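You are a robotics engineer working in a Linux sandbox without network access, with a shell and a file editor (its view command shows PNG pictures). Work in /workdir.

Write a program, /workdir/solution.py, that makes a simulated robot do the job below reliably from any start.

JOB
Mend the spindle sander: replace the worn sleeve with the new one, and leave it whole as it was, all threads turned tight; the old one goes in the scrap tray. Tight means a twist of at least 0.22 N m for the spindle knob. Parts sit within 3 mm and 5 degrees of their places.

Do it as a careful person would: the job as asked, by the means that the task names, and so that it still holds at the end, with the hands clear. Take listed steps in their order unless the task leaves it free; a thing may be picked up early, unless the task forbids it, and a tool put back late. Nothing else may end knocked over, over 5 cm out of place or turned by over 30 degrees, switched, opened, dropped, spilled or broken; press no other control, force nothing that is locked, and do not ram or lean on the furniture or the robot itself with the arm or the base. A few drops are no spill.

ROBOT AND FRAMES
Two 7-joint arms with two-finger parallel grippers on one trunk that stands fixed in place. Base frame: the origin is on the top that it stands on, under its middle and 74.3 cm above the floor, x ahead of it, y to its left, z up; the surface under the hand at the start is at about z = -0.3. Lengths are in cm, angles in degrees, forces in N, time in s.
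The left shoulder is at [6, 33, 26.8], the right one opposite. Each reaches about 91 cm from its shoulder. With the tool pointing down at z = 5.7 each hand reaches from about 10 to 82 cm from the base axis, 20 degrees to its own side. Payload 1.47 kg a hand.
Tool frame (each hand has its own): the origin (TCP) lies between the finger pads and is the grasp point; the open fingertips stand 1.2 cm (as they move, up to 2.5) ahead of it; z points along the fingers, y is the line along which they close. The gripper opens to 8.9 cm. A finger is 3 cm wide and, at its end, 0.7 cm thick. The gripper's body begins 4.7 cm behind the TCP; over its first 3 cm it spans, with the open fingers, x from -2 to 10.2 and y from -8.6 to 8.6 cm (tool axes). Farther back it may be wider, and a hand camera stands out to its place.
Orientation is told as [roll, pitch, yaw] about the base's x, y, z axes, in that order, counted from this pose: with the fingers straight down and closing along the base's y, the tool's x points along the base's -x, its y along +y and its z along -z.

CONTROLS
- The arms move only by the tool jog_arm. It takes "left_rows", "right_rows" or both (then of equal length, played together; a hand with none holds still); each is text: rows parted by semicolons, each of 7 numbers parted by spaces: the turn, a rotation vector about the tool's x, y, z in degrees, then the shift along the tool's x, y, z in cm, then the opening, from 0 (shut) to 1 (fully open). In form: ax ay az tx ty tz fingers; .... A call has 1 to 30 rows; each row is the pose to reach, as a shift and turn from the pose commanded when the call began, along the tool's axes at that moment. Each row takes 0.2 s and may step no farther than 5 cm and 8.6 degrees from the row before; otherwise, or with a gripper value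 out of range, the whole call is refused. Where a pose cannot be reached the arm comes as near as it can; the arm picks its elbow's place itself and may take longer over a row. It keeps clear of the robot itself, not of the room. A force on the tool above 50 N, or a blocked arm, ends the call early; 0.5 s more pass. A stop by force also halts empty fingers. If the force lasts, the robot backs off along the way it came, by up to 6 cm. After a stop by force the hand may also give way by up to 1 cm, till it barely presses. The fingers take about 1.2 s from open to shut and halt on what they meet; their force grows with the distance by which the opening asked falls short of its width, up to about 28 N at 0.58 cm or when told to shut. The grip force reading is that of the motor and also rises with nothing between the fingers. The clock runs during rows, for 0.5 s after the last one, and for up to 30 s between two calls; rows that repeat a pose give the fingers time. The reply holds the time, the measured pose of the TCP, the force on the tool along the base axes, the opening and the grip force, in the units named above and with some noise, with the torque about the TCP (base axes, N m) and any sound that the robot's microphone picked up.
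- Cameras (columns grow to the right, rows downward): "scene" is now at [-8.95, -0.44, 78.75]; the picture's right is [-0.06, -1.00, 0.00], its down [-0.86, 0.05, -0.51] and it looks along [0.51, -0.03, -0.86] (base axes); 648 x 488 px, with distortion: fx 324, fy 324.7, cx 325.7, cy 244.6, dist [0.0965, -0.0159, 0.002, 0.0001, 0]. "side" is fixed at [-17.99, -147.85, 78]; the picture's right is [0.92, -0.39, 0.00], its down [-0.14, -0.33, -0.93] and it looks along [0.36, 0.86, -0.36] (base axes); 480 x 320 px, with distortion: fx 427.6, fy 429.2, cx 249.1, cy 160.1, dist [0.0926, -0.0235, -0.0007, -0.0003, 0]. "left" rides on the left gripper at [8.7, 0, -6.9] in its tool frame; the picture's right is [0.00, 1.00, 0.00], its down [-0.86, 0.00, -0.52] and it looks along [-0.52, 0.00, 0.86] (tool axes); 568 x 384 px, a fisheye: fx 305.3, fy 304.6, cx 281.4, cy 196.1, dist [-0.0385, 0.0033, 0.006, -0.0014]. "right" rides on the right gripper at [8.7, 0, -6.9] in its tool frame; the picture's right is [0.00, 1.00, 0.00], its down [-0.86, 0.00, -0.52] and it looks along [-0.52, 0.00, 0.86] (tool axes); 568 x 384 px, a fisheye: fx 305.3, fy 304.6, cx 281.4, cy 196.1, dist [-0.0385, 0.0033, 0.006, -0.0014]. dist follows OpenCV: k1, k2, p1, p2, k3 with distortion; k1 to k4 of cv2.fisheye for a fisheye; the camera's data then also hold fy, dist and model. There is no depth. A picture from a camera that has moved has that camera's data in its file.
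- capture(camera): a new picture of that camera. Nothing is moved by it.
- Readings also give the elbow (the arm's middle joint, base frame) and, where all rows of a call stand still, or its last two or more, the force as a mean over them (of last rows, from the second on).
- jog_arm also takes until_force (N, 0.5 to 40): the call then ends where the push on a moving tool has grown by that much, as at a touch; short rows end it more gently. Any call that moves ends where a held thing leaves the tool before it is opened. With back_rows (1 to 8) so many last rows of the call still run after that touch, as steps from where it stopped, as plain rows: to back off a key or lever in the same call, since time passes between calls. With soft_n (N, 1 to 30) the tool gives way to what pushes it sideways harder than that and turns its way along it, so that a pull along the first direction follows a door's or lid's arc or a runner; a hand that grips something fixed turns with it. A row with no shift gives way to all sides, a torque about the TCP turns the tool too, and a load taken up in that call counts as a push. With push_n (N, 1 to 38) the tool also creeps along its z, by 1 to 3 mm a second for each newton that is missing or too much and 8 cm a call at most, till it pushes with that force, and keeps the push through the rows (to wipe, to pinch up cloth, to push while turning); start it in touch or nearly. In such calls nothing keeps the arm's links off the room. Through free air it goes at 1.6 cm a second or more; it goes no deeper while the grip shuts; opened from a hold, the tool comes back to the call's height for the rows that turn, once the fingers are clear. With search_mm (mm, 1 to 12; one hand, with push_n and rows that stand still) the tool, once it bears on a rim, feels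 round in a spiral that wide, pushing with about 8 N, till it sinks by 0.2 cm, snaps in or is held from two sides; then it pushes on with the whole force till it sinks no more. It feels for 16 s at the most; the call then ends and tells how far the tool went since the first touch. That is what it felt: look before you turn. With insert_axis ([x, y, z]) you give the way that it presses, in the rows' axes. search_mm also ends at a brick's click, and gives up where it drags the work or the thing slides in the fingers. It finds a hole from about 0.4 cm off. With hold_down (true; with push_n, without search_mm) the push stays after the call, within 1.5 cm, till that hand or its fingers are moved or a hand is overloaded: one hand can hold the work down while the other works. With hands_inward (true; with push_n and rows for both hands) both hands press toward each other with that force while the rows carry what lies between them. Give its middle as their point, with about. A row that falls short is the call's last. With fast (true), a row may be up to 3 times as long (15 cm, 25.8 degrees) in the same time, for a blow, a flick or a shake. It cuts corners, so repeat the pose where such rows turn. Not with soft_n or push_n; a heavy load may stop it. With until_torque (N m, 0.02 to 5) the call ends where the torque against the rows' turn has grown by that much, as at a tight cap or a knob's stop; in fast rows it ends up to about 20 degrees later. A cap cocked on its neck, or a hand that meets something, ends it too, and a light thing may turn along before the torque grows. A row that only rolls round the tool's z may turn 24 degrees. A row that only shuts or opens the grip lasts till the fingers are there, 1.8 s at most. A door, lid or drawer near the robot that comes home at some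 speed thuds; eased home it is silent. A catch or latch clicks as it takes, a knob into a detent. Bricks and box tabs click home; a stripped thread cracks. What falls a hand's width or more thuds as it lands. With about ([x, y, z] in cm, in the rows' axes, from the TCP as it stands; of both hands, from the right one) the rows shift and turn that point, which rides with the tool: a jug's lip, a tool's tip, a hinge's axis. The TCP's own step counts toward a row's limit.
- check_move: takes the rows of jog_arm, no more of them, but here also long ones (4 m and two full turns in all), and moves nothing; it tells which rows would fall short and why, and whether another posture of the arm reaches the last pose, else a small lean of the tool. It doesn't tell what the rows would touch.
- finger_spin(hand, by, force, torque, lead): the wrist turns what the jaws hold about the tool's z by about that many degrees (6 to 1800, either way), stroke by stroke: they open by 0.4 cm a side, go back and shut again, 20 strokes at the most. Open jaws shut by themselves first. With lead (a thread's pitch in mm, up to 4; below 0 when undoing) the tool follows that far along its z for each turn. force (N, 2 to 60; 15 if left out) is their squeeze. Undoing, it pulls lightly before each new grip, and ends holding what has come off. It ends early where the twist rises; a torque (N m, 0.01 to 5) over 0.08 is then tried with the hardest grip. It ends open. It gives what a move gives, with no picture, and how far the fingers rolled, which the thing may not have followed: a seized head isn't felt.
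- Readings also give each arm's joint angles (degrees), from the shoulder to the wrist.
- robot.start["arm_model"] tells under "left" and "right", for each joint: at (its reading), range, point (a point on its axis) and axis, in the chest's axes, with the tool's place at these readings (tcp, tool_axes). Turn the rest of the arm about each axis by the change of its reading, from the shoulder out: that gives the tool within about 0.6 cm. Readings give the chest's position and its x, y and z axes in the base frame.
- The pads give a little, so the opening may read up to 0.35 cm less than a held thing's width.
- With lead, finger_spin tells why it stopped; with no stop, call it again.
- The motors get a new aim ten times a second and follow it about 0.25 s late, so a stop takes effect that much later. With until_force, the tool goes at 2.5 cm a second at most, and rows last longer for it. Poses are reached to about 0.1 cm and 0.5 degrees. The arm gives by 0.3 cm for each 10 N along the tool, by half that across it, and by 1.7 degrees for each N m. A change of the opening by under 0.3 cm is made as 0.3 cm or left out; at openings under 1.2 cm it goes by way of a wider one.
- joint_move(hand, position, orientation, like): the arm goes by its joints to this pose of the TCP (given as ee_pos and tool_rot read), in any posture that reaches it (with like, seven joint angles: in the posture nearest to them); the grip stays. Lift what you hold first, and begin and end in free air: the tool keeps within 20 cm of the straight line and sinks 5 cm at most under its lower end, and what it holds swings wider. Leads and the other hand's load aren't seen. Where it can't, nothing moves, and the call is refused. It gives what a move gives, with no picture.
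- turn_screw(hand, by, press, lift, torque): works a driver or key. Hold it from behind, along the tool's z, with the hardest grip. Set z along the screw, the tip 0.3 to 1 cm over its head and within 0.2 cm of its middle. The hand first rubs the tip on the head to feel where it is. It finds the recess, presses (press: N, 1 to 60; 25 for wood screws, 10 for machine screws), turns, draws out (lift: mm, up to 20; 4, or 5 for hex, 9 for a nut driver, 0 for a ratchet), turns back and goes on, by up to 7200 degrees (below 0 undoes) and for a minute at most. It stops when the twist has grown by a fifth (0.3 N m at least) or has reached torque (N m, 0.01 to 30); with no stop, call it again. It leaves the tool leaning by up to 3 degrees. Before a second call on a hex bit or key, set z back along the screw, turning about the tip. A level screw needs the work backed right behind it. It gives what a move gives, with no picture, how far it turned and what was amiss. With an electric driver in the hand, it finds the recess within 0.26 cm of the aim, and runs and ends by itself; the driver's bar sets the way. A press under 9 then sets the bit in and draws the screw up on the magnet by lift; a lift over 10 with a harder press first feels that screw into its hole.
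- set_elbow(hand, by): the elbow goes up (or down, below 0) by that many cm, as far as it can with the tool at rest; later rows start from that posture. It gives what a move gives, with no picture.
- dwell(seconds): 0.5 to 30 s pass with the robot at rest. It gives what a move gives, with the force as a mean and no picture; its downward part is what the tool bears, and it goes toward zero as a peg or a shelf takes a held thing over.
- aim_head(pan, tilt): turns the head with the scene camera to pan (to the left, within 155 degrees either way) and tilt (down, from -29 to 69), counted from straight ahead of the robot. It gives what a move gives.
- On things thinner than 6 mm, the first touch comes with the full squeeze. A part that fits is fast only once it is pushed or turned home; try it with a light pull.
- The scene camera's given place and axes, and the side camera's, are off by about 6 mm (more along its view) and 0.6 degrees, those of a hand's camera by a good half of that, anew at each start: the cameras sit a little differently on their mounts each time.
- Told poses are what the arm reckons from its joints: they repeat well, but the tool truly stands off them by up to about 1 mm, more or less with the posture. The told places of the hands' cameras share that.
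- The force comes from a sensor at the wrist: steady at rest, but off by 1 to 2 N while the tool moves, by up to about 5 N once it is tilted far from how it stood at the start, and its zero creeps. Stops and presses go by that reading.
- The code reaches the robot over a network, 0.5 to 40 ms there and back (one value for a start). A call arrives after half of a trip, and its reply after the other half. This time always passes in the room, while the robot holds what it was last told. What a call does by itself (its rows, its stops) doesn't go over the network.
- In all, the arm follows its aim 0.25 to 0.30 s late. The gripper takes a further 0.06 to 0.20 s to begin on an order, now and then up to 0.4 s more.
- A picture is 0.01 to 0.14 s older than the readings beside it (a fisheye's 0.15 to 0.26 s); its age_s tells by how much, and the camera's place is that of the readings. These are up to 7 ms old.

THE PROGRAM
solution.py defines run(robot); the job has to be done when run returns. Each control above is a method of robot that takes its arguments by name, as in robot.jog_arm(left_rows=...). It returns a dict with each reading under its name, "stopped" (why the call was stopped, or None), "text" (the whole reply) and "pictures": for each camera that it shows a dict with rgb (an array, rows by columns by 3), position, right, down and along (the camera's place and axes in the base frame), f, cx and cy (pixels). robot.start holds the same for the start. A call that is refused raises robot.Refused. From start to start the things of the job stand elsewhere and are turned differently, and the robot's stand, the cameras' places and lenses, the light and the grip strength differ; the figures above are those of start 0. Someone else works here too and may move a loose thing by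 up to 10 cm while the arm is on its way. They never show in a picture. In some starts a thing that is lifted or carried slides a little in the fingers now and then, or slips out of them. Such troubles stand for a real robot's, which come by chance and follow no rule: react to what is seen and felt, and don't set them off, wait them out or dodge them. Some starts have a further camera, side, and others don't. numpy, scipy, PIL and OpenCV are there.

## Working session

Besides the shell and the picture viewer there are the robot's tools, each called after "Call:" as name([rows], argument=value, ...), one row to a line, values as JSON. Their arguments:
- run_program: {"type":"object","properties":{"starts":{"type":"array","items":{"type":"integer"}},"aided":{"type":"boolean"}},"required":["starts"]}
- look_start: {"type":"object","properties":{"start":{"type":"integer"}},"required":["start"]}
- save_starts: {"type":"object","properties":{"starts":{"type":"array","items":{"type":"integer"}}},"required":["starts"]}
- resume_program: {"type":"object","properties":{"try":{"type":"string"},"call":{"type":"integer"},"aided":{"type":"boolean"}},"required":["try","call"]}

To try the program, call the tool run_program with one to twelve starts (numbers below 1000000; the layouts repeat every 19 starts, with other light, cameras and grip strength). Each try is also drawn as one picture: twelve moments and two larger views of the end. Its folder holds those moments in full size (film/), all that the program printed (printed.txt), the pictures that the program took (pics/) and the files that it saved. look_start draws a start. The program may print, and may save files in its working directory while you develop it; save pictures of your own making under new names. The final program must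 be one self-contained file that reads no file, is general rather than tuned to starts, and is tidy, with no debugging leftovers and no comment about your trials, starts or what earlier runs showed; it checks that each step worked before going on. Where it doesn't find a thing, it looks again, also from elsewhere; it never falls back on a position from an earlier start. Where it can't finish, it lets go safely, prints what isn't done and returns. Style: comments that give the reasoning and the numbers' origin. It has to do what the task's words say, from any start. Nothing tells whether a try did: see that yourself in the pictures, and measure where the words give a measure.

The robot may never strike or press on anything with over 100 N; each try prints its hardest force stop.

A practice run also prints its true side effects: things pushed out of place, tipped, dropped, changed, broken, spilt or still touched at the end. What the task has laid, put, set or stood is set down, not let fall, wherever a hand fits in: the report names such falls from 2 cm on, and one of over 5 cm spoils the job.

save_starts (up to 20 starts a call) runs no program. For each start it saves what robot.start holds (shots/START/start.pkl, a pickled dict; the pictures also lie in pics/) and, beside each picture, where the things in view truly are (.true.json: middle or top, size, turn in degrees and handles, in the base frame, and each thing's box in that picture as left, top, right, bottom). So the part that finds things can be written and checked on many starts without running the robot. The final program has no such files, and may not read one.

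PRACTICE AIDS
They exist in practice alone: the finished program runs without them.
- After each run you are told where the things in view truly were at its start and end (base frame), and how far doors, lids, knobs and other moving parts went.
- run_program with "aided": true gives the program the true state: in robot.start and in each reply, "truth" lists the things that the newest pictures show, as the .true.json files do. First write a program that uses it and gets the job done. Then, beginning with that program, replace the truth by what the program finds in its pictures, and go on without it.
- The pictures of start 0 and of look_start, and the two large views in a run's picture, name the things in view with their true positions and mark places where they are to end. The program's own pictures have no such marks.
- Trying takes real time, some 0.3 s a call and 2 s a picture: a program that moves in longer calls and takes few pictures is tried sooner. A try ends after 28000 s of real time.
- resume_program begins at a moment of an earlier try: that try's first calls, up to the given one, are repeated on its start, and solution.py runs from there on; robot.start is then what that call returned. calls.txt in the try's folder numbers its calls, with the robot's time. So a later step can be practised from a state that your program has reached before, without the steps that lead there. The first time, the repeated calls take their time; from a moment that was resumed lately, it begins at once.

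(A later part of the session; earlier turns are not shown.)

```bash
cd /workdir && cat dev/p2_world.py
```

```text
# ------------------------------------------------------------------------- things and the bench

def solid(*rims):
    """Points on the rims of a body, from (loop, height) pairs."""
    return np.vstack([loop + z * UP for loop, z in rims])


class Thing:
    """Something to be found in pictures. full_match is what its outline scores in a clear view (not
    all of its edges part two colours); patch is the height and size of its patch of colour; rests
    lists the ways it can lie, as (tilt, the headings that look different)."""

    def __init__(self, name, shape, material, full_match, patch, body, rests):
        self.name, self.shape, self.material, self.full_match = name, shape, material, full_match
        self.patch, self.body, self.rests = patch, body, rests
        self.rot, self.pos = np.eye(3), None    # where it was last seen

    def covers(self, points, margin=0.0):
        """Which points lie over or under the thing's bounding box."""
        if self.pos is None:
            return np.zeros(np.shape(points)[:-1], bool)
        local = (points - self.pos) @ self.rot
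        return np.all(abs(local[..., :2]) < self.body[:, :2].max(axis=0) + margin, axis=-1)


class Part(Thing):
    """A part of the stack. It is gripped at grip_height on its axis, where it is width across, by
    asking for the opening squeeze. Its foot belongs at seat and enters the spindle at mouth."""

    def __init__(self, *looks, grip_height, width, squeeze, seat, mouth, reversible=True, seated=True):
        super().__init__(*looks)
        self.grip_height, self.width, self.squeeze = grip_height, width, squeeze
        self.seat, self.mouth, self.reversible, self.seated = seat, mouth, reversible, seated
        self.half = self.body[:, 2].max()
        self.range_factor = 1.0     # its true distance from a camera over the one that its size suggests

    def upright(self):
        return self.rot[2, 2] > 0.95


def make_sleeve(material, seated):
    # The card tube gives: 3.85 cm holds it with about 7 N; from 16 N on it would pinch the drum.
    body = solid((circle(SLEEVE_R), -SLEEVE_HALF), (circle(SLEEVE_R), SLEEVE_HALF))
    return Part(material + " sleeve", sleeve_shape(material), material, 0.55, (3.0, 5.0), body,
                [(0, [0]), (90, range(0, 180, 12))],
                grip_height=2.1, width=4.1, squeeze=3.85, seat=PLATE_TOP, mouth=DRUM_TOP, seated=seated)


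def make_washer():
    body = solid((circle(WASHER_R), -WASHER_HALF), (circle(WASHER_R), WASHER_HALF))
    return Part("washer", washer_shape, "steel", 0.85, (0.9, 4.7), body, [(0, [0]), (90, range(0, 180, 15))],
                grip_height=0.0, width=4.7, squeeze=0.0, seat=DRUM_TOP, mouth=STUD_TOP)


def make_knob():
    # Tipped over, it rests on its hub and two lobes (56 degrees), on two lobes, or on its head.
    body = solid((circle(HUB_R), -KNOB_HALF), (circle(lobes), KNOB_HEAD[0]), (circle(lobes), KNOB_HALF))
    rests = [(0, range(0, 72, 12)), (-56, range(0, 360, 20)), (-90, range(0, 360, 20)), (180, range(0, 72, 12))]
    return Part("knob", knob_shape, "knob", 0.95, (1.8, 4.2), body, rests,
                grip_height=0.5, width=3.7, squeeze=0.0, seat=KNOB_TOP - 2 * KNOB_HALF, mouth=STUD_TOP)


class Bench:
    """What is known of the bench: its height, the things of the job, and the space that is free."""

    def __init__(self):
        self.sander = Thing("sander", sander_shape, "ring", 0.7, (RING_TOP, 2 * RING_R),
                            solid((rectangle(PLATE_HALF), 0), (rectangle(PLATE_HALF), PLATE_TOP)),
                            [(0, range(0, 180, 10))])
        self.tray = Thing("scrap tray", tray_shape, "tray", 0.4, (2.0, 13.0),
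                          solid((rectangle(TRAY_HALF), 0), (rectangle(TRAY_HALF), TRAY_RIM)),
                          [(0, range(0, 180, 10))])
        self.worn, self.new = make_sleeve("worn", True), make_sleeve("new", False)
        self.washer, self.knob = make_washer(), make_knob()
        self.parts = [self.worn, self.new, self.washer, self.knob]
        # Columns 1 cm apart over all that the arms reach, each filled up to where it is seen empty.
        x, y = np.meshgrid(np.arange(0.0, 76), np.arange(-65.0, 66), indexing="ij")
        self.cells = np.dstack([x, y, np.zeros_like(x)])
        self.filled = np.full(x.shape, TALLEST)

    @property
    def z(self):
        """The bench's height. The robot stands on the same top, so it is near 0 until measured."""
        return 0.0 if self.sander.pos is None else self.sander.pos[2]

    def off_wall(self, points):
        return self.sander.pos is None or points[:, 0].max() < self.sander.pos[0] + WALL

    def at(self, columns, points):
        index = np.rint(points - self.cells[0, 0])[..., :2].astype(int)
        return columns[tuple(np.clip(index, 0, np.subtract(columns.shape, 1)).T)]

    def over_spindle(self, height):
        return np.array([*self.sander.pos[:2], self.z + height])

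    def floor(self, pos):
        """The height of what a loose part would lie on at pos."""
        return self.z + (PLATE_TOP if self.sander.covers(pos) else TRAY_FLOOR if self.tray.covers(pos) else 0)

    def carve(self, view):
        """Wherever the camera sees wood, the sander or the tray, the space before them is empty."""
        behind = (view.mask("wood") > 0.5).astype(np.uint8)
        for thing in (self.sander, self.tray):
            if thing.pos is not None and apart(thing.pos, view.eye) < 1.5 * (view.eye[2] - self.z):
                pixels = view.project(thing.body @ thing.rot.T + thing.pos).astype(np.int32)
                cv2.fillConvexPoly(behind, cv2.convexHull(pixels), 1)
        # Close specks, then shrink by what the camera's pose may be off, so thin boards stay.
        behind = cv2.erode(cv2.dilate(behind, np.ones((3, 3))), np.ones((9, 9))) * (1 - view.hidden)
        for level in np.arange(0.0, TALLEST, 1.5):
            higher = self.filled > level
            empty = view.sample(behind, self.cells[higher] + (self.z + level) * UP) > 0.5
            self.filled[higher] = np.where(empty, level, self.filled[higher])

    def heights(self, without=None):
        """How high each column is filled over the bench, leaving one part out."""
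        # The camera can see under a leaning board from its side, so what adjoins it counts as tall.
        tall = ndimage.binary_dilation(self.filled == TALLEST, iterations=5, mask=self.filled > 0)
        heights = np.where(tall, TALLEST, self.filled)
        if without and without.pos is not None:
            heights[apart(np.moveaxis(self.cells, 2, 0), without.pos) < 4.5] = 0
        heights[self.sander.covers(self.cells) & (heights < PLATE_TOP)] = PLATE_TOP
        heights[self.tray.covers(self.cells) & ~self.tray.covers(self.cells, -1.0) & (heights < TRAY_RIM)] = TRAY_RIM
        bodies = [part.body @ part.rot.T + part.pos for part in self.parts
                  if part is not without and part.pos is not None]
        if self.sander.pos is not None:
            bodies.append(circle(SLEEVE_R) + self.over_spindle(STUD_TOP))
        for body in bodies:
            shadow = np.zeros(heights.shape, np.uint8)
            corners = np.rint(body - self.cells[0, 0])[:, 1::-1].astype(np.int32)
            cv2.fillConvexPoly(shadow, cv2.convexHull(corners), 1)
            heights = np.maximum(heights, shadow * (body[:, 2].max() - self.z))
        return heights

    def depth_gauge(self, without=None):
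        """A function that tells how deep points lie in something, with 1 cm to spare sideways."""
        tops = self.z + ndimage.maximum_filter(self.heights(without), 3)
        return lambda points: self.at(tops, points) - points[:, 2]

    def free_place(self, part, hands, shunned):
        """A bare place near the spindle with room for the gripper, in easy reach of the hands and
        outside the shunned circles (middle, radius)."""
        heights, cells = self.heights(part), np.moveaxis(self.cells, 2, 0)
        heights[cells[0] > self.sander.pos[0] + WALL] = TALLEST
        cost = apart(cells, self.sander.pos)
        for free, room in ((heights == 0, 9), (heights < TALLEST, 18)):     # for the fingers, for the camera
            cost -= 50 * np.minimum(ndimage.distance_transform_edt(np.pad(free, 1))[1:-1, 1:-1] / room, 1)
        for hand in hands:
            cost += 10 * np.maximum(abs(apart(cells, hand.shoulder) - np.mean(REACH)) - 17, 0)
        for middle, radius in shunned:
            cost += 5 * np.maximum(radius - apart(cells, middle), 0)
        return self.cells[np.unravel_index(cost.argmin(), cost.shape)] + self.z * UP

    def detect(self, view, thing, middle, reach):
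        """The pose in which the thing is seen within reach of middle, or None."""
        height, size = thing.patch
        tall = ndimage.minimum_filter(self.filled, 5) == TALLEST
        places = []
        for level in (0.0, PLATE_TOP) if thing in self.parts else (0.0,):
            for spot in spots(view, thing.material, self.z + level + height, size, middle, reach, 10):
                floor = self.floor(spot) if thing in self.parts else self.z
                # The leaflet shows pictures of the parts: nothing counts where something tall stands.
                if abs(floor - self.z - level) < 1 and not (thing in self.parts and self.at(tall, spot)):
                    places.append(np.array([spot[0], spot[1], floor]))
        best = (0.55 * thing.full_match, None)
        for tilt, headings in thing.rests:
            rots = [turn("z", h) @ turn("y", tilt) for h in headings]
            lift = -(thing.body @ rots[0].T)[:, 2].min() * UP
            for place in places:
                match, *pose = self.match(view, thing, rots, place + lift)
                if match > best[0]:
                    best = (match, pose)
                if best[0] > 0.9 * thing.full_match:
                    return best[1]
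        return best[1]

    @staticmethod
    def match(view, thing, rots, pos):
        """Fit the thing near pos, coarse to fine. The match is colour score times outline support."""
        band = 2.2 * np.linalg.norm(pos - view.eye) / view.picture["f"]     # just over the blur of 2 pixels
        coarse = max(band, 0.35)
        _, rot, pos = best_pose([view], thing.shape, [(rot, pos) for rot in rots], grid(2.5, coarse), coarse)
        support, rot, pos = refine(view, thing.shape, rot, pos, ON_FLOOR, reaches=(1.5 * coarse, coarse, band / 2))
        return support * best_pose([view], thing.shape, [(rot, pos)], np.zeros((1, 3)), band)[0], rot, pos
```

```bash
cd /workdir && cat dev/p3_hand.py
```

```text
# --------------------------------------------------------------------------------------- hands

FULL_OPENING = 8.88
TOUCH = 2.5             # N; just over the 2 N by which the force reading is off while the tool moves
LEANS = (-32.0, 58.0)   # the hand can lean so far at the bench: toward its camera, and away from it


class Trouble(Exception):
    """A step went otherwise than planned. It may work when begun afresh."""


def attitude(yaw, lean):
    """The tool's axes: fingers down, tipped about their closing line (the camera rises), turned."""
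    return turn("z", yaw) @ turn("y", lean) @ np.diag([-1.0, 1.0, -1.0])


def raised(pose, by):
    """Poses are (x, y, z, yaw, lean). The yaw isn't wrapped, as it stands for the wrist's angle."""
    return pose + [0, 0, by, 0, 0]


def line(start, end, step):
    """Poses from after start to end, at most step and 7.5 degrees (of the 8.6 allowed) apart."""
    count = np.ceil(max(np.linalg.norm((end - start)[:3]) / step, np.linalg.norm((end - start)[3:]) / 7.5, 1))
    return np.linspace(start, end, int(count) + 1)[1:]


def placed(points, pose):
    return points @ attitude(*pose[3:]).T + pose[:3]


def fingertip(opening):
    """How far the fingertips stand ahead of the TCP: they swing out on an arc as they shut."""
    return np.interp(opening, [0, 3, 4.7, 6, 7.2, 8.9], [2.43, 2.38, 2.2, 2.0, 1.72, 1.2])


def hull(opening):
    """Points on the outside of fingers, links, body, camera and wrist, in the tool's axes."""
    half, tip = opening / 2, fingertip(opening)
    profile = [(half + 0.7, tip), (half + 1.8, -0.8), (half + 3.2, -2.5), (8.6, -4.7), (4.0, -4.7)]
    fingers = [(x, side * y, z) for x in (-1.5, 0, 1.5) for side in (-1, 1) for y, z in profile]
    camera = [(x, y, -4.7) for x in (4, 6, 8, 10.2) for y in (-2, 0, 2)]
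    return np.vstack([fingers, camera, solid(*[(circle(5.0, 12), z) for z in (-9, -14, -19, -24)])])


class Hand:
    def __init__(self, robot, side):
        self.robot, self.side = robot, side
        self.sign = 1 if side == "left" else -1
        self.shoulder = np.add(robot.start["arm_model"][side]["point"][0], robot.start["chest position"])
        self.mount = np.zeros(6)                # correction of the camera's told pose
        self.spindle = None                     # where this arm finds the spindle
        self.load = None                        # the part in the fingers,
        self.load_rot = self.load_pos = None    # and its pose in the tool's axes
        self.read(robot.start)
        self.asked = self.opening
        self.aim = self.aim_rot = None          # the commanded pose, which rows count from
        self.take_up_pose()

    def read(self, reply):
        def value(name):
            return np.array(reply[f"{self.side}_{name}"])

        self.pos, self.opening, self.moment = value("ee_pos"), float(value("opening")), value("moment")
        self.rot = turn("xyz", value("tool_rot")) @ attitude(0, 0)
        self.swing = value("joint angles")[2]                   # near 0 with the elbow up
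        self.wrist = self.sign * value("joint angles")[6]       # rises with the yaw, within +-175

    def take_up_pose(self):
        """Go on from the measured pose, as the robot does after a stop."""
        wrist_yaw = bearing(self.pos - self.shoulder) + 180 + self.wrist
        yaw = wrist_yaw + wrap(bearing(self.rot[:, 1]) - 90 - wrist_yaw)
        lean = np.degrees(np.arcsin(self.rot[2, 0]))
        self.aim, self.aim_rot = np.array([*self.pos, yaw, lean if abs(lean) > 2 else 0]), self.rot

    def holds(self):
        """Empty fingers would have gone on to the opening asked."""
        return self.load is not None and self.opening > max(self.asked + 0.08, self.load.width - 0.7)

    def load_body(self):
        return self.load.body @ self.load_rot.T + self.load_pos

    def body(self):
        return np.vstack([hull(self.opening), self.load_body()]) if self.load else hull(self.opening)

    def foot(self):
        """The middle of the load's lower end."""
        axis = self.rot @ self.load_rot[:, 2]
        return self.pos + self.rot @ self.load_pos - np.copysign(self.load.half, axis[2]) * axis

    def jog(self, rows, end, **options):
        """Play rows that lead to the pose end. True if a touch that was asked for stopped them."""
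        text = ";".join(" ".join(f"{v:.4f}" for v in (*row, min(self.asked / FULL_OPENING, 1))) for row in rows)
        reply = self.robot.jog_arm(**{f"{self.side}_rows": text}, **options)
        self.read(reply)
        self.aim, self.aim_rot = np.array(end, float), attitude(*end[3:])
        stopped = reply["stopped"] or ""
        touched = stopped and "until_force" in options
        if touched or "push_n" in options:      # such moves are upright, and end at the height felt
            self.aim[2] = self.pos[2]
        strayed = (np.linalg.norm(self.pos - self.aim[:3]) > 0.8
                   or Rotation.from_matrix(self.aim_rot.T @ self.rot).magnitude() > np.radians(4))
        cut_short = strayed or (stopped and not touched)
        if cut_short:
            self.take_up_pose()
        if self.load and not self.holds():
            lost, self.load = self.load, None
            lost.pos, lost.seated = self.pos.copy(), False
            raise Trouble(f"the {lost.name} is no longer in the fingers")
        if cut_short and "push_n" not in options:
            raise Trouble(f"the {self.side} hand didn't get where it was sent. {stopped}")
        return bool(stopped)

    def rows(self, poses):
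        """Rows from the commanded pose. Past half a turn the rotation vector has to keep growing."""
        rows = [np.zeros(6)]
        for pose in poses:
            short = Rotation.from_matrix(self.aim_rot.T @ attitude(*pose[3:])).as_rotvec(degrees=True)
            rotation = min(short, short - 360 * unit(short), key=lambda v: np.linalg.norm(v - rows[-1][:3]))
            rows.append(np.concatenate([rotation, (pose[:3] - self.aim[:3]) @ self.aim_rot]))
        return rows[1:]

    def follow(self, poses, **options):
        if not np.allclose(self.aim_rot, attitude(*self.aim[3:])):      # first straighten up after a stop
            poses = np.vstack([self.aim, poses])
        for chunk in np.array_split(poses, np.ceil(len(poses) / 20)):
            if self.jog(self.rows(chunk), chunk[-1], **options):
                return True
        return False

    def move(self, pose, step=2.5, **options):
        return self.follow(line(self.aim, pose, step), **options)

    def lower(self, pose, step, force=TOUCH):
        """Go on to a pose until something is met; True if it was."""
        return self.move(pose, step, until_force=force)

    def arc(self, pose):
        """The level way to a pose round the shoulder, so that it stays within reach."""
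        ends = [(apart(p, self.shoulder), bearing(p[:3] - self.shoulder), *p[3:]) for p in (self.aim, pose)]
        count = np.ceil(max(apart(pose, self.aim) / 2.5, np.linalg.norm(pose[3:] - self.aim[3:]) / 7.5, 1))
        return np.array([[*(self.shoulder + radius * heading(angle))[:2], self.aim[2], yaw, lean]
                         for radius, angle, yaw, lean in np.linspace(*ends, int(count) + 1)[1:]])

    def fingers(self, opening):
        self.asked = opening
        self.jog([[0] * 6], self.aim)

    def release(self):
        part, self.load = self.load, None
        if part:
            part.rot, part.pos = self.rot @ self.load_rot, self.pos + self.rot @ self.load_pos
        self.fingers(min(self.opening + 1.4, FULL_OPENING))

    def spin(self, centre, degrees, step, lead=0.0, **options):
        """Turn about the upright through centre, clockwise from above, sinking by lead a turn."""
        angles = np.linspace(0, degrees, int(np.ceil(abs(degrees) / step)) + 1)[1:]
        about = (centre - self.aim[:3]) * [1, 1, 0] @ self.aim_rot
        end = self.aim + [0, 0, -lead * degrees / 360, -degrees, 0]
        end[:3] += self.aim_rot @ about - attitude(*end[3:]) @ about
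        return self.jog([[0, 0, a, 0, 0, lead * a / 360] for a in angles], end, about=about.tolist(), **options)

    def wind_to(self, pose):
        """Turn the open hand back for a new stroke; a row that only rolls may turn 24 degrees."""
        degrees = self.aim[3] - pose[3]
        angles = np.linspace(0, degrees, int(abs(degrees) / 23) + 2)[1:]
        self.jog([[0, 0, a, 0, 0, 0] for a in angles], [*self.aim[:3], *pose[3:]])
        self.trim_aim()
        self.move(pose)

    def raise_elbow(self):
        self.read(self.robot.set_elbow(hand=self.side, by=30))
        self.take_up_pose()

    def trim_aim(self):
        """Rows are relative, so the reckoned aim drifts. A free arm stands within 0.6 mm of the true one."""
        self.aim[:3] = self.pos + np.clip(self.aim[:3] - self.pos, -0.06, 0.06)

    def workable_yaw(self, pos, yaw):
        """The same yaw, give or take full turns, at which the wrist is nearest its middle at pos."""
        middle = bearing(pos - self.shoulder) + 180
        return middle + wrap(yaw - middle)

    def may_reach(self, pose):
        """A rough test. The wrist is 25 cm behind the TCP; its angle is known within 25 degrees."""
        wrist = placed(-25 * UP, pose)
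        return (REACH[0] < apart(wrist, self.shoulder) < REACH[1]
                and abs(pose[3] - bearing(wrist - self.shoulder) - 180) < 150)

    def reaches(self, pose):
        """Ask the robot whether it can come down on a pose from above."""
        way = self.arc(pose)
        way[:, 2] = max(pose[2], KNOB_TOP + 8)
        way = np.vstack([way[::-4][::-1], np.linspace(way[-1], pose, 4)[1:]])
        text = ";".join(" ".join(f"{v:.3f}" for v in (*row, 0.7)) for row in self.rows(way))
        return self.robot.check_move(**{f"{self.side}_rows": text})["text"].startswith("every row is in reach")

    def look(self):
        self.read(self.robot.dwell(seconds=0.5))    # the picture is up to 0.26 s older than its pose
        self.trim_aim()
        view = View(self.robot.capture(camera=self.side)["pictures"][self.side], self.mount)
        tip = fingertip(self.opening) + 0.1
        for side in (-1, 1):    # each finger, then its links, as (distance from the pad, z)
            for profile in ([(-0.1, tip), (0.9, tip), (-0.1, -2), (1.6, -2)],
                            [(0.3, -0.8), (1.8, -0.8), (0.3, -5), (5, -5)]):
                corners = [(x, side * (self.opening / 2 + y), z) for x in (-1.7, 1.7) for y, z in profile]
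                view.hide(self.pos + corners @ self.rot.T)
        return view
```

```bash
cd /workdir && sed -n 1,330p dev/p4_job.py
```

```text
# ----------------------------------------------------------------------------------------- job

STROKE = 288        # four fifths of a turn: within the wrist's range, and the lobes stand as before
TIGHT = 0.22        # N m, as the job asks
ATTEMPTS = 6


class Job:
    """One hand at a time is over the bench, while the other stands aside."""

    def __init__(self, robot):
        self.robot, self.bench = robot, Bench()
        self.left, self.right = Hand(robot, "left"), Hand(robot, "right")
        self.hand, self.idle = self.left, self.right
        self.worker = self.left             # the hand whose step this is; the other may have to help
        self.chosen, self.failed = [], []   # the pose chosen last, and those that ended in trouble

    # Getting about

    def travel(self, pose):
        """Rise, and go over everything on the way until the hand is above the pose."""
        hand, bench = self.hand, self.bench
        way = np.vstack([hand.aim, hand.arc(pose)])
        depth = bench.depth_gauge(hand.load)
        bodies = [placed(hand.body(), p) for p in way]
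        clear = way[:, 2] + 1 + [max(depth(b).max(), bench.z + STUD_TOP - b[:, 2].min()) for b in bodies]
        clear[[0, -1]] = np.maximum(clear[[0, -1]], [hand.aim[2], pose[2]])
        row = np.arange(len(way))
        way[:, 2] = np.max(clear - 2 * abs(row[:, None] - row), axis=1)     # 2 cm a row up or down
        end = raised(way[-1], clear[-1] - way[-1, 2])
        hand.follow(np.vstack([line(hand.aim, way[0], 1.2 if hand.load else 2.5), way, line(way[-1], end, 2)]))
        if abs(hand.swing) > 45:    # a low elbow would sweep over the bench
            hand.raise_elbow()
        hand.trim_aim()

    def use(self, hand):
        """Change hands. The one that leaves stands out at its own side, with the elbow up."""
        leaving = self.hand
        if hand is not leaving:
            outward = 50 * leaving.sign
            twist = np.clip(leaving.aim[3] - bearing(leaving.pos - leaving.shoulder), 60, 300)
            self.travel(np.array([*(leaving.shoulder + 38 * heading(outward))[:2], TALLEST + 8, outward + twist, 0]))
            leaving.raise_elbow()
            self.hand, self.idle = hand, leaving
        if hand.spindle is not None:    # each arm is off in its own way, by up to 1 mm
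            self.bench.sander.pos = hand.spindle

    def can_go(self, pose):
        hand = self.hand
        return (hand.may_reach(pose) and all(self.bench.off_wall(placed(hull(6), p)) for p in hand.arc(pose)[-6:])
                and hand.reaches(pose))

    def choose(self, options, part):
        """Of (pose, cost) options, the cheapest that has room and is in reach; None if none is."""
        hand, depth = self.hand, self.bench.depth_gauge(part)

        def cost(option):
            pose, own_cost = option
            crowded = np.sum(depth(placed(hull(part.width + 1.5), pose)) > 0.2)
            turning = abs(pose[3] - hand.aim[3]) + abs(pose[3] - bearing(pose[:3] - hand.shoulder) - 180)
            failures = sum(apart(pose, old) < 1 and abs(pose - old)[3:].max() < 25 for old in self.failed)
            return own_cost + 40 * np.sqrt(crowded) + turning / 20 + 30 * failures

        ranked = sorted((option for option in options if hand.may_reach(option[0])), key=cost)
        for pose, _ in ranked[:30]:
            if self.can_go(pose):
                self.chosen = [pose]
                return pose
        return None

    # Looking

    def look(self):
        view = self.hand.look()
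        if not self.hand.load:      # a held washer mirrors the wood
            self.bench.carve(view)
        return view

    def look_from_head(self):
        view = View(self.robot.capture(camera="scene")["pictures"]["scene"])
        self.bench.carve(view)
        return view

    def look_from_above(self, pos, height, twist=180):
        """Look down on pos from as near as the hand gets; twist 180 puts the camera on the far side."""
        shoulder = self.hand.shoulder
        angle = bearing(pos - shoulder)
        for radius in np.arange(np.clip(apart(pos, shoulder), REACH[0] + 2, REACH[1] - 5), REACH[0], -5):
            pose = np.array([*(shoulder + radius * heading(angle))[:2], self.bench.z + height, angle + twist, 0])
            if self.can_go(pose):
                self.travel(pose)
                break
        return self.look()

    def look_at(self, pos, height, twist=180):
        """The same, with the other hand if the place is far over on its side."""
        if apart(pos, self.hand.shoulder) > apart(pos, self.idle.shoulder) + 25:
            self.use(self.idle)
        return self.look_from_above(pos, height, twist)

    def other_views(self, pos):
        yield self.look_from_head()
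        if pos is not None:
            for twist in (70, 290):
                yield self.look_at(pos, 26, twist)
        for x, y in ((45, 15), (18, 8), (28, 45), (50, 40), (45, -10), (30, -30), (15, -12)):
            for twist in (180, 70):
                yield self.look_at(np.array([x, y, 0]), 30, twist)

    def sight(self, thing, view, middle, reach):
        pose = self.bench.detect(view, thing, middle, reach)
        if pose:
            thing.rot, thing.pos = pose
        return pose is not None

    def confirm(self, thing):
        """Look where the thing was last seen, and follow it until two sightings agree."""
        for _ in range(3):
            last = thing.pos
            view = self.look_at(last, 18 if thing in self.bench.parts else 28)
            if not self.sight(thing, view, last, 18):
                return False
            if apart(thing.pos, last) < 3:
                return True
        return False

    def find(self, thing):
        last = thing.pos
        if last is not None and self.confirm(thing):
            return
        for view in self.other_views(last):
            if self.sight(thing, view, (35, 0), 60) and self.confirm(thing):
                return
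        thing.pos = last
        raise Trouble(f"the {thing.name} is nowhere to be seen")

    def locate(self, part):
        """Bring a part's pose up to date. One that was lost over the spindle may be back on it."""
        bench = self.bench
        if part.seated and part is not bench.knob:
            part.pos = bench.over_spindle(part.seat + part.half)
            return
        if part.pos is not None and apart(part.pos, bench.sander.pos) < 5:
            view = self.look_from_above(bench.sander.pos, 20)
            headings = range(0, 72, 6) if part is bench.knob else [0]
            lifts = np.arange(0, 0.9, 0.1) if part is bench.knob else np.zeros(1)   # it may be part way on
            poses = [(turn("z", h), bench.over_spindle(part.seat + part.half)) for h in headings]
            _, rot, pos = best_pose([view], part.shape, poses, lifts[:, None] * UP, 0.12)
            support, rot, pos = refine(view, part.shape, rot, pos, ON_SPINDLE, reaches=(0.15, 0.1))
            part.seated = support > 0.55
            if part.seated:
                part.rot, part.pos = rot, bench.over_spindle(pos[2] - bench.z)
                return
        self.find(part)

    def check_load(self):
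        """See where the part sits in the fingers, as it may have slid."""
        hand, part, view = self.hand, self.hand.load, self.look()
        rot, pos = hand.rot @ hand.load_rot, hand.pos + hand.rot @ hand.load_pos
        best = (0.0, rot, pos)
        for slide in sorted(grid(0.8, 0.4, hand.rot[:, 0], hand.rot[:, 2]), key=np.linalg.norm):
            best = max(best, refine(view, part.shape, rot, pos + slide, SLID, hand.rot), key=lambda found: found[0])
            if best[0] > 0.8:
                break
        if best[0] < 0.5:
            raise Trouble(f"the {part.name} is askew in the fingers")
        ray = (best[2] - view.eye) * part.range_factor
        # One picture tells the distance only to 1 %: within that, the part is as deep in the hand as before.
        as_before = (pos - view.eye) @ hand.rot[:, 2] / (ray @ hand.rot[:, 2])
        pos = view.eye + ray * (as_before if abs(as_before - 1) < 0.015 else 1)
        hand.load_rot, hand.load_pos = hand.rot.T @ best[1], (pos - hand.pos) @ hand.rot
        return view

    # Taking and setting down

    def grip_pose(self, part, top, yaw, lean):
        """The pose that has the part's grip point between the pads, the tips just off its floor."""
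        rot = attitude(yaw, lean)
        across = part.body @ part.rot.T @ rot[:, 1]     # a lobe on one side, two on the other: off centre
        pos = part.pos + part.grip_height * top - 1.1 * rot[:, 2] + (across.max() + across.min()) / 2 * rot[:, 1]
        lowest = part.pos[2] + (part.body @ part.rot.T)[:, 2].min()
        pos[2] = max(pos[2], lowest + 0.12 - (hull(part.width) @ rot.T)[:, 2].min())
        return np.array([*pos, yaw, lean])

    def grips(self, part):
        """Ways to grip a part, with their costs. A tipped one is taken with the hand leaning so that
        leaning back stands it up."""
        axis = part.rot[:, 2]
        lobe = bearing(part.rot[:, 0]) + 90
        if abs(axis[2]) > 0.95:
            leans = ((0, 0), (-15, 60), (20, 60), (-28, 70)) if part.upright() else ((LEANS[1], 0),)
            ways = [(axis, lobe + turned, lean, cost) for lean, cost in leans[:1 if part.seated else None]
                    for turned in range(0, 360, 15 if part.reversible else 36)]
        else:
            ways = [(top, bearing(side * top), np.clip(np.mean(LEANS) + side * np.degrees(np.arccos(top[2])) / 2, *LEANS), 0)
                    for top in ((axis, -axis) if part.reversible else (axis,)) for side in (1, -1)]
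        return [(self.grip_pose(part, top, self.hand.workable_yaw(part.pos, yaw), lean), cost)
                for top, yaw, lean, cost in ways]

    def reach_for(self, part, pose):
        hand = self.hand
        hand.asked = part.width + 1.5
        self.travel(pose)
        if hand.lower(pose, 0.5, 4):
            raise Trouble(f"the fingers met something on their way to the {part.name}")

    def grip(self, part):
        hand = self.hand
        hand.fingers(part.squeeze)
        hand.load, hand.load_rot, hand.load_pos = part, hand.rot.T @ part.rot, (part.pos - hand.pos) @ hand.rot
        if not hand.holds() or hand.opening > part.width + 0.4:
            hand.release()
            raise Trouble(f"the fingers missed the {part.name}")

    def pick(self, part):
        """Grip a part where it lies; with the other hand if the worker can't."""
        for hand in sorted((self.left, self.right), key=lambda hand: hand is not self.worker):
            self.use(hand)
            pose = self.choose(self.grips(part), part)
            if pose is not None:
                break
        else:
            raise Trouble(f"no hand can get at the {part.name}")
        self.reach_for(part, pose)
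        if not part.seated:
            self.centre_on(part, pose)
        self.grip(part)

    def centre_on(self, part, pose):
        """A last look from between the fingers: a loose part may be moved up to the last moment."""
        hand, view = self.hand, self.look()
        support, rot, pos = refine(view, part.shape, part.rot, part.pos, ON_FLOOR, reaches=(0.7, 0.35, 0.15, 0.08))
        if support < 0.4 or apart(pos, part.pos) > 0.9:
            raise Trouble(f"the {part.name} is no longer where it was seen")
        # On its floor the part's distance is known; that gauges the distance told by its size alone.
        by_size = refine(view, part.shape, rot, pos, SLID, hand.rot)[2]
        part.range_factor = np.clip(np.linalg.norm(pos - view.eye) / np.linalg.norm(by_size - view.eye), 0.97, 1.03)
        hand.move(pose + [*(pos - part.pos)[:2], 0, 0, 0], 0.3)
        part.rot, part.pos = rot, pos

    def take(self, part):
        """Get a part upright into the worker as that points down, if need be by way of the bench."""
        for _ in range(6):
            self.pick(part)
            if self.hand is self.worker and part.upright() and self.hand.aim[4] == 0:
                return
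            self.lay_aside()
            self.find(part)
        raise Trouble(f"the {part.name} can't be stood up")

    def pose_for(self, place, yaw):
        """The pose that stands the load on a place, as upright as the hand can lean."""
        hand = self.hand
        axis = hand.load_rot[:, 2]
        lean = np.degrees(np.arctan2(axis[0], -axis[2]))
        if hand.load.reversible:
            lean = np.mean(LEANS) + wrap(lean - np.mean(LEANS), 180)
        # The fit tells the tilt of a long sleeve to 1 degree, that of a squat part to 2.5.
        lean = np.clip(lean, *LEANS) if abs(lean) > (2 if hand.load.half == SLEEVE_HALF else 5) else 0.0
        rot = attitude(yaw, lean)
        foot = hand.load_pos - hand.load.half * (rot @ axis)[2] * axis
        return np.array([*(place - rot @ foot)[:2], place[2] - (hand.load_body() @ rot.T)[:, 2].min(), yaw, lean])

    def carry(self, place):
        """Bring the load above a place, turned so that the hand has room there."""
        hand = self.hand
        hand.load.seated = False
        yaws = [hand.workable_yaw(place, hand.aim[3] + turned) for turned in range(0, 360, 15)]
        pose = self.choose([(self.pose_for(place, yaw), 0) for yaw in yaws], hand.load)
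        if pose is None:
            self.chosen = [self.pose_for(place, 0)]
            raise Trouble(f"the hand can't get there with the {hand.load.name}")
        self.travel(pose)

    def set_down(self, place):
        """Lower the load until it is borne, and let go. It may have slid by 1 cm either way."""
        hand = self.hand
        pose = self.pose_for(place, hand.aim[3])
        if hand.lower(raised(pose, 1.2), 0.5) and hand.pos[2] > pose[2] + 2:
            raise Trouble(f"something is in the way of the {hand.load.name}")
        hand.lower(raised(pose, -1.5), 0.15)
        hand.release()

    def lay_aside(self):
        shunned = [(self.idle.shoulder, 36)] + [(pose, 8) for pose in self.failed]
        place = self.bench.free_place(self.hand.load, {self.hand, self.worker}, shunned)
        self.carry(place)
        self.set_down(place)

    def slip_on(self):
        """Lower the load over the spindle until it is borne. Returns the height of its foot."""
        hand, bench, part = self.hand, self.bench, self.hand.load
        above = STUD_TOP + 0.5
        for _ in range(2):
            self.check_load()
            moved = apart(hand.foot(), bench.sander.pos)
            pose = self.pose_for(bench.over_spindle(above), hand.aim[3])
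            if pose[4] and part is bench.knob:
                raise Trouble("the knob is askew in the fingers")
            hand.move(pose, 0.5)
            if moved < 0.2:
                break
        # A stop comes 0.3 s late, so the part creeps where it may meet the spindle's end.
        high, low, seat = (raised(pose, z - above) for z in (part.mouth + 0.3, part.mouth - 0.4, part.seat - 1))
        hand.follow(np.vstack([line(pose, high, 0.3), line(high, low, 0.06), line(low, seat, 0.17)]), until_force=TOUCH)
        if hand.foot()[2] - bench.z > part.seat + 0.35:
            hand.follow([hand.aim] * 3, push_n=5, search_mm=4)
            if part is not bench.knob:
                hand.lower(raised(hand.aim, seat[2] - hand.aim[2]), 0.15)
        self.check_load()
        return hand.foot()[2] - bench.z

    # The knob's thread

    def wrench_pose(self, wrist):
        """A grip on the seated knob with one pad on a lobe and one on two, near a wrist angle."""
        hand, knob = self.hand, self.bench.knob
        yaw = hand.aim[3] + wrist - hand.wrist
        return self.grip_pose(knob, UP, yaw + wrap(bearing(knob.rot[:, 0]) + 90 - yaw, 36), 0)

    def comes_away(self):
        """A light pull tells whether the thread holds the knob."""
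        return not self.hand.move(raised(self.hand.aim, 0.6), 0.1, until_force=5)

    def unscrew(self):
        hand, knob = self.hand, self.bench.knob
        pose = self.wrench_pose(-STROKE / 2)
        self.reach_for(knob, pose)
        for _ in range(12):     # the thread is six turns long
            self.grip(knob)
```

```bash
cd /workdir && sed -n '331,$p' dev/p4_job.py; cat dev/build.sh; cat dev/ed.py; cat dev/harness.py
```

```text
            hand.spin(self.bench.sander.pos, -STROKE, 18, PITCH)
            if self.comes_away():
                knob.seated = False
                return
            hand.release()
            pose = raised(pose, PITCH * STROKE / 360)
            hand.wind_to(pose)
        raise Trouble("the knob doesn't come off")

    def run_down(self):
        """One stroke under a light push, which follows the thread. True if the knob went stiff."""
        hand = self.hand
        return hand.spin(self.bench.sander.pos, hand.wrist + STROKE / 2, 12, push_n=3, until_torque=0.15)

    def start_thread(self):
        """Set the knob on the stud and turn it; it is let go only when the thread has caught."""
        hand, stud = self.hand, self.bench.over_spindle(STUD_TOP)
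        self.travel(self.pose_for(stud, bearing(stud - hand.shoulder) + 180 + STROKE / 2))
        if abs(self.slip_on() - STUD_TOP) > 0.4:
            raise Trouble("the knob doesn't meet the stud")
        self.run_down()
        if self.comes_away():
            raise Trouble("the knob doesn't catch the thread")
        hand.load.seated = True

    def draw_tight(self):
        """Turn on in small steps, which don't swing back as a stop does. The twist is read as each
        step ends, before the pads relax. Single readings are off by up to 0.2 N m; a grip too weak
        for that margin has to show the twist for longer. False if the wrist's range ends first."""
        hand, twists = self.hand, [0.0] * 9
        while hand.wrist > -STROKE / 2 - 15:
            hand.spin(self.bench.sander.pos, 4, 4)
            twists.append(hand.moment[2])
            if np.median(twists[-3:]) > TIGHT + 0.2 or np.median(twists[-9:]) > TIGHT + 0.08:
                return True
        return False

    def regrip(self):
        knob = self.hand.load
        self.hand.release()
        knob.pos[:2] = self.bench.sander.pos[:2]
        self.hand.wind_to(self.wrench_pose(STROKE / 2))
        self.grip(knob)

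    def screw_down(self):
        hand, bench = self.hand, self.bench
        for _ in range(14):
            self.regrip()
            if self.run_down():
                if hand.foot()[2] - bench.z > bench.knob.seat + 0.45:   # forcing it would strip the thread
                    raise Trouble("the knob jams before it is down")
                if self.draw_tight():
                    self.regrip()   # the stack may settle: a new grip has to find the twist again
                    if self.draw_tight():
                        hand.release()
                        return
        raise Trouble("the knob doesn't get tight")

    # The steps. Each can be begun afresh after trouble.

    def survey(self, thing):
        """Find the spindle, the true pose of the worker's camera on its mount, and a thing near by."""
        hand, bench = self.hand, self.bench
        self.find(bench.sander)
        self.use(hand)
        views = [self.look_from_above(bench.sander.pos, height, twist)
                 for height, twist in ((30, 180), (25, 315), (20, 225), (25, 135), (20, 45))]
        self.calibrate(views, 0.5)
        # The pictures can't tell the camera's height on its mount from the bench's; a touch can.
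        hand.fingers(0)
        pose = np.array([*bench.over_spindle(KNOB_TOP + fingertip(0)), hand.aim[3], 0])
        hand.move(raised(pose, hand.aim[2] - pose[2]))
        touched = hand.lower(raised(pose, -2), 0.1)
        height = hand.pos[2] - fingertip(0) - KNOB_TOP
        hand.move(raised(hand.aim, 1.5))
        hand.fingers(6)
        if not touched:
            raise Trouble("the knob isn't felt where it is seen")
        bench.sander.pos = np.array([*bench.sander.pos[:2], height])
        self.calibrate(views, 0.001)
        for part in (bench.worn, bench.washer, bench.knob):
            part.pos = bench.over_spindle(part.seat + part.half)
        if not any(self.sight(thing, view, bench.sander.pos, 35) for view in views):
            self.find(thing)

    def calibrate(self, views, height_spread):
        """Seen from all round, the spindle is in one place only if the camera's mount is right."""
        bench = self.bench
        start = bench.over_spindle(0)

        def pose_of(x):
            for view in views:
                view.set_mount(x[3:])
            return np.eye(3), start + x[:3]

        # The mount is told to be off by some 0.3 cm (more along the view) and 0.3 degrees.
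        spread = np.array([1, 1, height_spread, 0.25, 0.25, 0.5, 0.3, 0.3, 0.3])
        x, support = fit(views, spindle_marks, pose_of, spread, (1.2, 0.7, 0.4, 0.2, 0.08))
        if support < 0.75:
            raise Trouble("the pictures of the spindle don't agree")
        bench.sander.pos = self.hand.spindle = start + x[:3]
        self.hand.mount = x[3:]

    def take_off(self, part):
        self.locate(part)
        if part.seated and part is self.bench.knob:
            self.unscrew()
        elif part.seated or self.bench.floor(part.pos) > self.bench.z:
            self.pick(part)
        if self.hand.load:
            self.lay_aside()
            self.find(part)

    def scrap(self, sleeve):
        bench, shoulder = self.bench, self.worker.shoulder
        self.find(bench.tray)
        self.locate(sleeve)
        if bench.tray.covers(sleeve.pos, -1):
            return
        if sleeve.seated:
            self.pick(sleeve)
            self.draw_off(sleeve)
        else:
            self.take(sleeve)
        # Close to the arm's foot, use the tray's far half: 3 cm off its middle is still 1 cm from its wall.
        outward = np.clip(REACH[0] + 0.5 - apart(bench.tray.pos, shoulder), 0, 3)
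        place = bench.tray.pos + outward * heading(bearing(bench.tray.pos - shoulder)) + TRAY_FLOOR * UP
        self.carry(place)
        view = self.look()
        if view.sample(view.mask("tray"), place + circle(SLEEVE_R)).mean() < 0.7:
            raise Trouble("the scrap tray is no longer where it was seen")
        self.set_down(place)
        self.find(sleeve)
        if not bench.tray.covers(sleeve.pos, -1):
            raise Trouble("the worn sleeve isn't in the tray")

    def draw_off(self, sleeve):
        """Lift the sleeve off, and see that the black drum, which sits loose, has stayed."""
        hand, bench = self.hand, self.bench
        gripped = hand.aim
        sleeve.seated = False
        hand.move(raised(gripped, STUD_TOP + 3 - sleeve.seat), 1.0)
        view = self.check_load()
        drum = bench.over_spindle(sleeve.seat + 3) + grid(1.2, 0.4, hand.rot[:, 1], UP)
        if np.median(view.sample(view.light, drum)) > -0.5:
            hand.lower(raised(gripped, -0.5), 0.3)
            hand.release()
            sleeve.squeeze += 0.06
            raise Trouble("the drum came up with the sleeve")

    def put_on(self, part):
        self.locate(part)
        if part.seated:
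            return
        self.take(part)
        self.carry(self.bench.over_spindle(STUD_TOP))
        if abs(self.slip_on() - part.seat) > 0.9:
            raise Trouble(f"the {part.name} doesn't go down to its seat")
        self.hand.release()
        self.locate(part)
        if not part.seated:
            raise Trouble(f"the {part.name} isn't on the spindle")

    def fasten(self, knob):
        bench = self.bench
        self.take_off(knob)     # if it sits wrongly on the thread, it has to start again
        self.take(knob)
        self.start_thread()
        self.screw_down()
        self.locate(knob)
        if not knob.seated or abs(knob.pos[2] + knob.half - bench.z - KNOB_TOP) > 0.2:
            raise Trouble("the knob is tight, but not down where it was")

    def attempt(self, hand, step, thing):
        """True once the step has worked."""
        self.worker, self.failed = hand, []
        for _ in range(ATTEMPTS):
            self.chosen = []
            try:
                self.let_go()
                self.use(hand)
                step(thing)
                return True
            except (Trouble, self.robot.Refused) as trouble:
                print(f"Trouble: {trouble}")
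                self.failed += self.chosen
        return False

    def let_go(self):
        if self.hand.load and self.hand.load.seated:
            self.hand.release()
        elif self.hand.load:
            self.lay_aside()

    def withdraw(self):
        """Rise clear of everything. What couldn't be laid aside is first stood on what is below it."""
        hand = self.hand
        if hand.load:
            hand.lower(raised(hand.aim, self.bench.z - hand.aim[2]), 0.4)
            hand.release()
        hand.move(raised(hand.aim, max(0, self.bench.z + TALLEST - hand.aim[2])))


def run(robot):
    job = Job(robot)
    bench, left, right = job.bench, job.left, job.right
    # The tray stands on the sander's right and the new sleeve on its left: each hand serves its side.
    steps = [("find the sander and the scrap tray", right, job.survey, bench.tray),
             ("find the new sleeve", left, job.survey, bench.new),
             ("take off the knob", left, job.take_off, bench.knob),
             ("take off the washer", left, job.take_off, bench.washer),
             ("put the worn sleeve in the scrap tray", right, job.scrap, bench.worn),
             ("put on the new sleeve", left, job.put_on, bench.new),
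             ("put back the washer", left, job.put_on, bench.washer),
             ("screw the knob tight", left, job.fasten, bench.knob)]
    while steps and job.attempt(*steps[0][1:]):
        steps.pop(0)
    undone = [step[0] for step in steps]
    for name, last_move in (("lay aside what is held", job.let_go), ("draw the hand clear", job.withdraw)):
        try:
            last_move()
        except (Trouble, robot.Refused):
            undone.append(name)
    if undone:
        print("Not done: " + "; ".join(undone) + ".")
    else:
        print("The sander has its new sleeve and the knob is tight; the worn sleeve is in the scrap tray.")
#!/bin/bash
# build.sh [extra files appended]
cd /workdir; cat dev/p1_vision.py dev/p2_world.py dev/p3_hand.py dev/p4_job.py > dev/sol.py
cat dev/sol.py "$@" > solution.py
def sub(f,a,b):
    p='/workdir/dev/'+{'1':'p1_vision.py','2':'p2_world.py','3':'p3_hand.py','4':'p4_job.py','h':'harness.py'}[str(f)]
    s=open(p).read(); assert s.count(a)==1,(s.count(a),a); open(p,'w').write(s.replace(a,b))
def span(f,a,z,b):
    p='/workdir/dev/'+{'1':'p1_vision.py','2':'p2_world.py','3':'p3_hand.py','4':'p4_job.py','h':'harness.py'}[str(f)]
    s=open(p).read(); assert s.count(a)==1,(s.count(a),a); i=s.index(a); j=s.index(z,i+1) if z else len(s); open(p,'w').write(s[:i]+b+s[j:])


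# ---- practice harness (not part of the final program)
import pickle as _pk, time as _tm, traceback as _tb
_f=open('log.txt','w'); _p=print; _TR={}; _PICS=[]; _JOB=[]
def log(*a): _p(*a,file=_f,flush=True)
def print(*a): log('PRINT',*a); _p(*[str(x)[:100] for x in a])
def _r(x,n=2): return np.round(x,n).tolist()
class _Proxy:
    def __init__(s,r): s.r=r; s.start=r.start; s.Refused=r.Refused; s.n=0
    def __getattr__(s,name):
        fn=getattr(s.r,name)
        def call(**k):
            s.n+=1; r=fn(**k); side=k.get('hand') or ('right' if 'right_rows' in k else 'left')
            for t in r.get('truth') or []:
                if 'centre' in t: _TR[t['name']]=t
            if name=='capture':
                p=dict(r['pictures'][k['camera']]); p['rgb']=cv2.imencode('.png',p['rgb'])[1]; h=_JOB[0].hand
                _PICS.append(dict(n=s.n,cam=k['camera'],pic=p,p=h.pos,R=h.rot,o=h.opening,mount=h.mount,truth=r.get('truth'),load=h.load and h.load.name,bz=_JOB[0].bench.z,sander=(_JOB[0].bench.sander.rot,_JOB[0].bench.sander.pos),tray=(_JOB[0].bench.tray.rot,_JOB[0].bench.tray.pos))); log(f'    {s.n} pic#{len(_PICS)-1}',k['camera'])
            elif name=='check_move':
                if not r['text'].startswith('every'): log(f'    {s.n} check',side,r['text'][:160].replace('\n',' '))
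            elif name!='dwell':
                o={a:b for a,b in k.items() if 'rows' not in a and a!='about'}
                x=[l for l in r['text'].split('\n') if not l.startswith(('left','right','chest','head','time_s','stopped'))]
                log(f"    {s.n} {name[:3]} {side[0]} {o or ''} t={r['time_s']} p={_r(r[side+'_ee_pos'])} r={_r(r[side+'_tool_rot'])} f={_r(r[side+'_contact_force'])} mz={r[side+'_moment'][2]} o={r[side+'_opening']} g={r[side+'_grip_force']} q3,7={r[side+'_joint angles'][2]:.0f},{r[side+'_joint angles'][6]:.0f} {(r['stopped'] or '')[:110]} {x or ''}")
            return r
        return call
_N={'knob':'spindle knob','washer':'drum washer','sander':'drum washer'}
def _true(t):
    e=_TR.get(_N.get(t.name,t.name))
    if not e: return None
    p=np.array(e['centre'],float)
    if t.name=='knob' and e['tilt']<5: p-=0.14*heading(e['yaw'])
    return p,e['tilt']
def _err(t,pos):
    q=_true(t); return '' if q is None or pos is None else f'err={_r(pos-q[0])} truetilt={q[1]}'
def _wrap(cls,name,after=None,before=False):
    fn=getattr(cls,name)
    def w(s,*a,**k):
        if before: log(name,*[getattr(x,'name','') for x in a])
        r=fn(s,*a,**k)
        if after: log('  '+name,after(s,r,*a))
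        return r
    setattr(cls,name,w)
for _n in ('survey','take_off','scrap','put_on','fasten','pick','set_down','slip_on','unscrew','screw_down','start_thread','find','draw_off'): _wrap(Job,_n,before=True)
_SUP=[]; _refine=refine
def refine(*a,**k):
    r=_refine(*a,**k); _SUP.append(r[0]); return r
_M=[]; _match=Bench.match
def _m(*a):
    r=_match(*a); _M.append(r[0]); return r
Bench.match=staticmethod(_m)
def _pop(L):
    r=_r(sorted(L)[::-1][:3]),len(L); L.clear(); _SUP.clear(); return r
def _tilt(R): return round(float(np.degrees(np.arccos(np.clip(R[2,2],-1,1)))),1)
_wrap(Job,'sight',lambda s,r,t,*a:f'{t.name} {r} match={_pop(_M)} pos={t.pos is not None and _r(t.pos)} tilt={_tilt(t.rot)} {_err(t,t.pos)}')
_wrap(Job,'locate',lambda s,r,t:f'{t.name} seated={t.seated} sup={_pop(_SUP)} z={t.pos[2]-s.bench.z-t.half:.2f} yaw={bearing(t.rot[:,0]):.0f}')
_wrap(Job,'check_load',lambda s,r:f'{s.hand.load.name} sup={_pop(_SUP)} in={_r(s.hand.load_pos)} tilt={_tilt(s.hand.rot@s.hand.load_rot)} foot={_r(s.hand.foot()-s.bench.over_spindle(0))} {_err(s.hand.load,s.hand.pos+s.hand.rot@s.hand.load_pos)}')
_wrap(Job,'grip',lambda s,r,t:f'{t.name} sup={_pop(_SUP)} in={_r(s.hand.load_pos)}')
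_wrap(Job,'choose',lambda s,r,*a:f'{s.hand.side} {r is not None and _r(r,1)}')
_wrap(Job,'calibrate',lambda s,r,*a:f'{_r(s.bench.sander.pos)} mount={_r(s.hand.mount)} {_err(s.bench.sander,s.bench.over_spindle(12.65))}')
_wrap(Job,'run_down',lambda s,r:f'{r} foot={s.hand.foot()[2]-s.bench.z:.2f}')
_wrap(Job,'draw_tight',lambda s,r:r)
_init=Job.__init__
def _i(s,r): _init(s,r); _JOB[:]=[s]
Job.__init__=_i
_run=run
_FAULT=[]
def run(robot):
    try: _run(_Proxy(robot))
    except Exception: log(_tb.format_exc()); _p('CRASH',_tb.format_exc()[-300:])
    finally: _pk.dump(_PICS,open('log.pkl','wb')); np.save('heights.npy',_JOB[0].bench.heights()); log('cpu',_tm.process_time())
```

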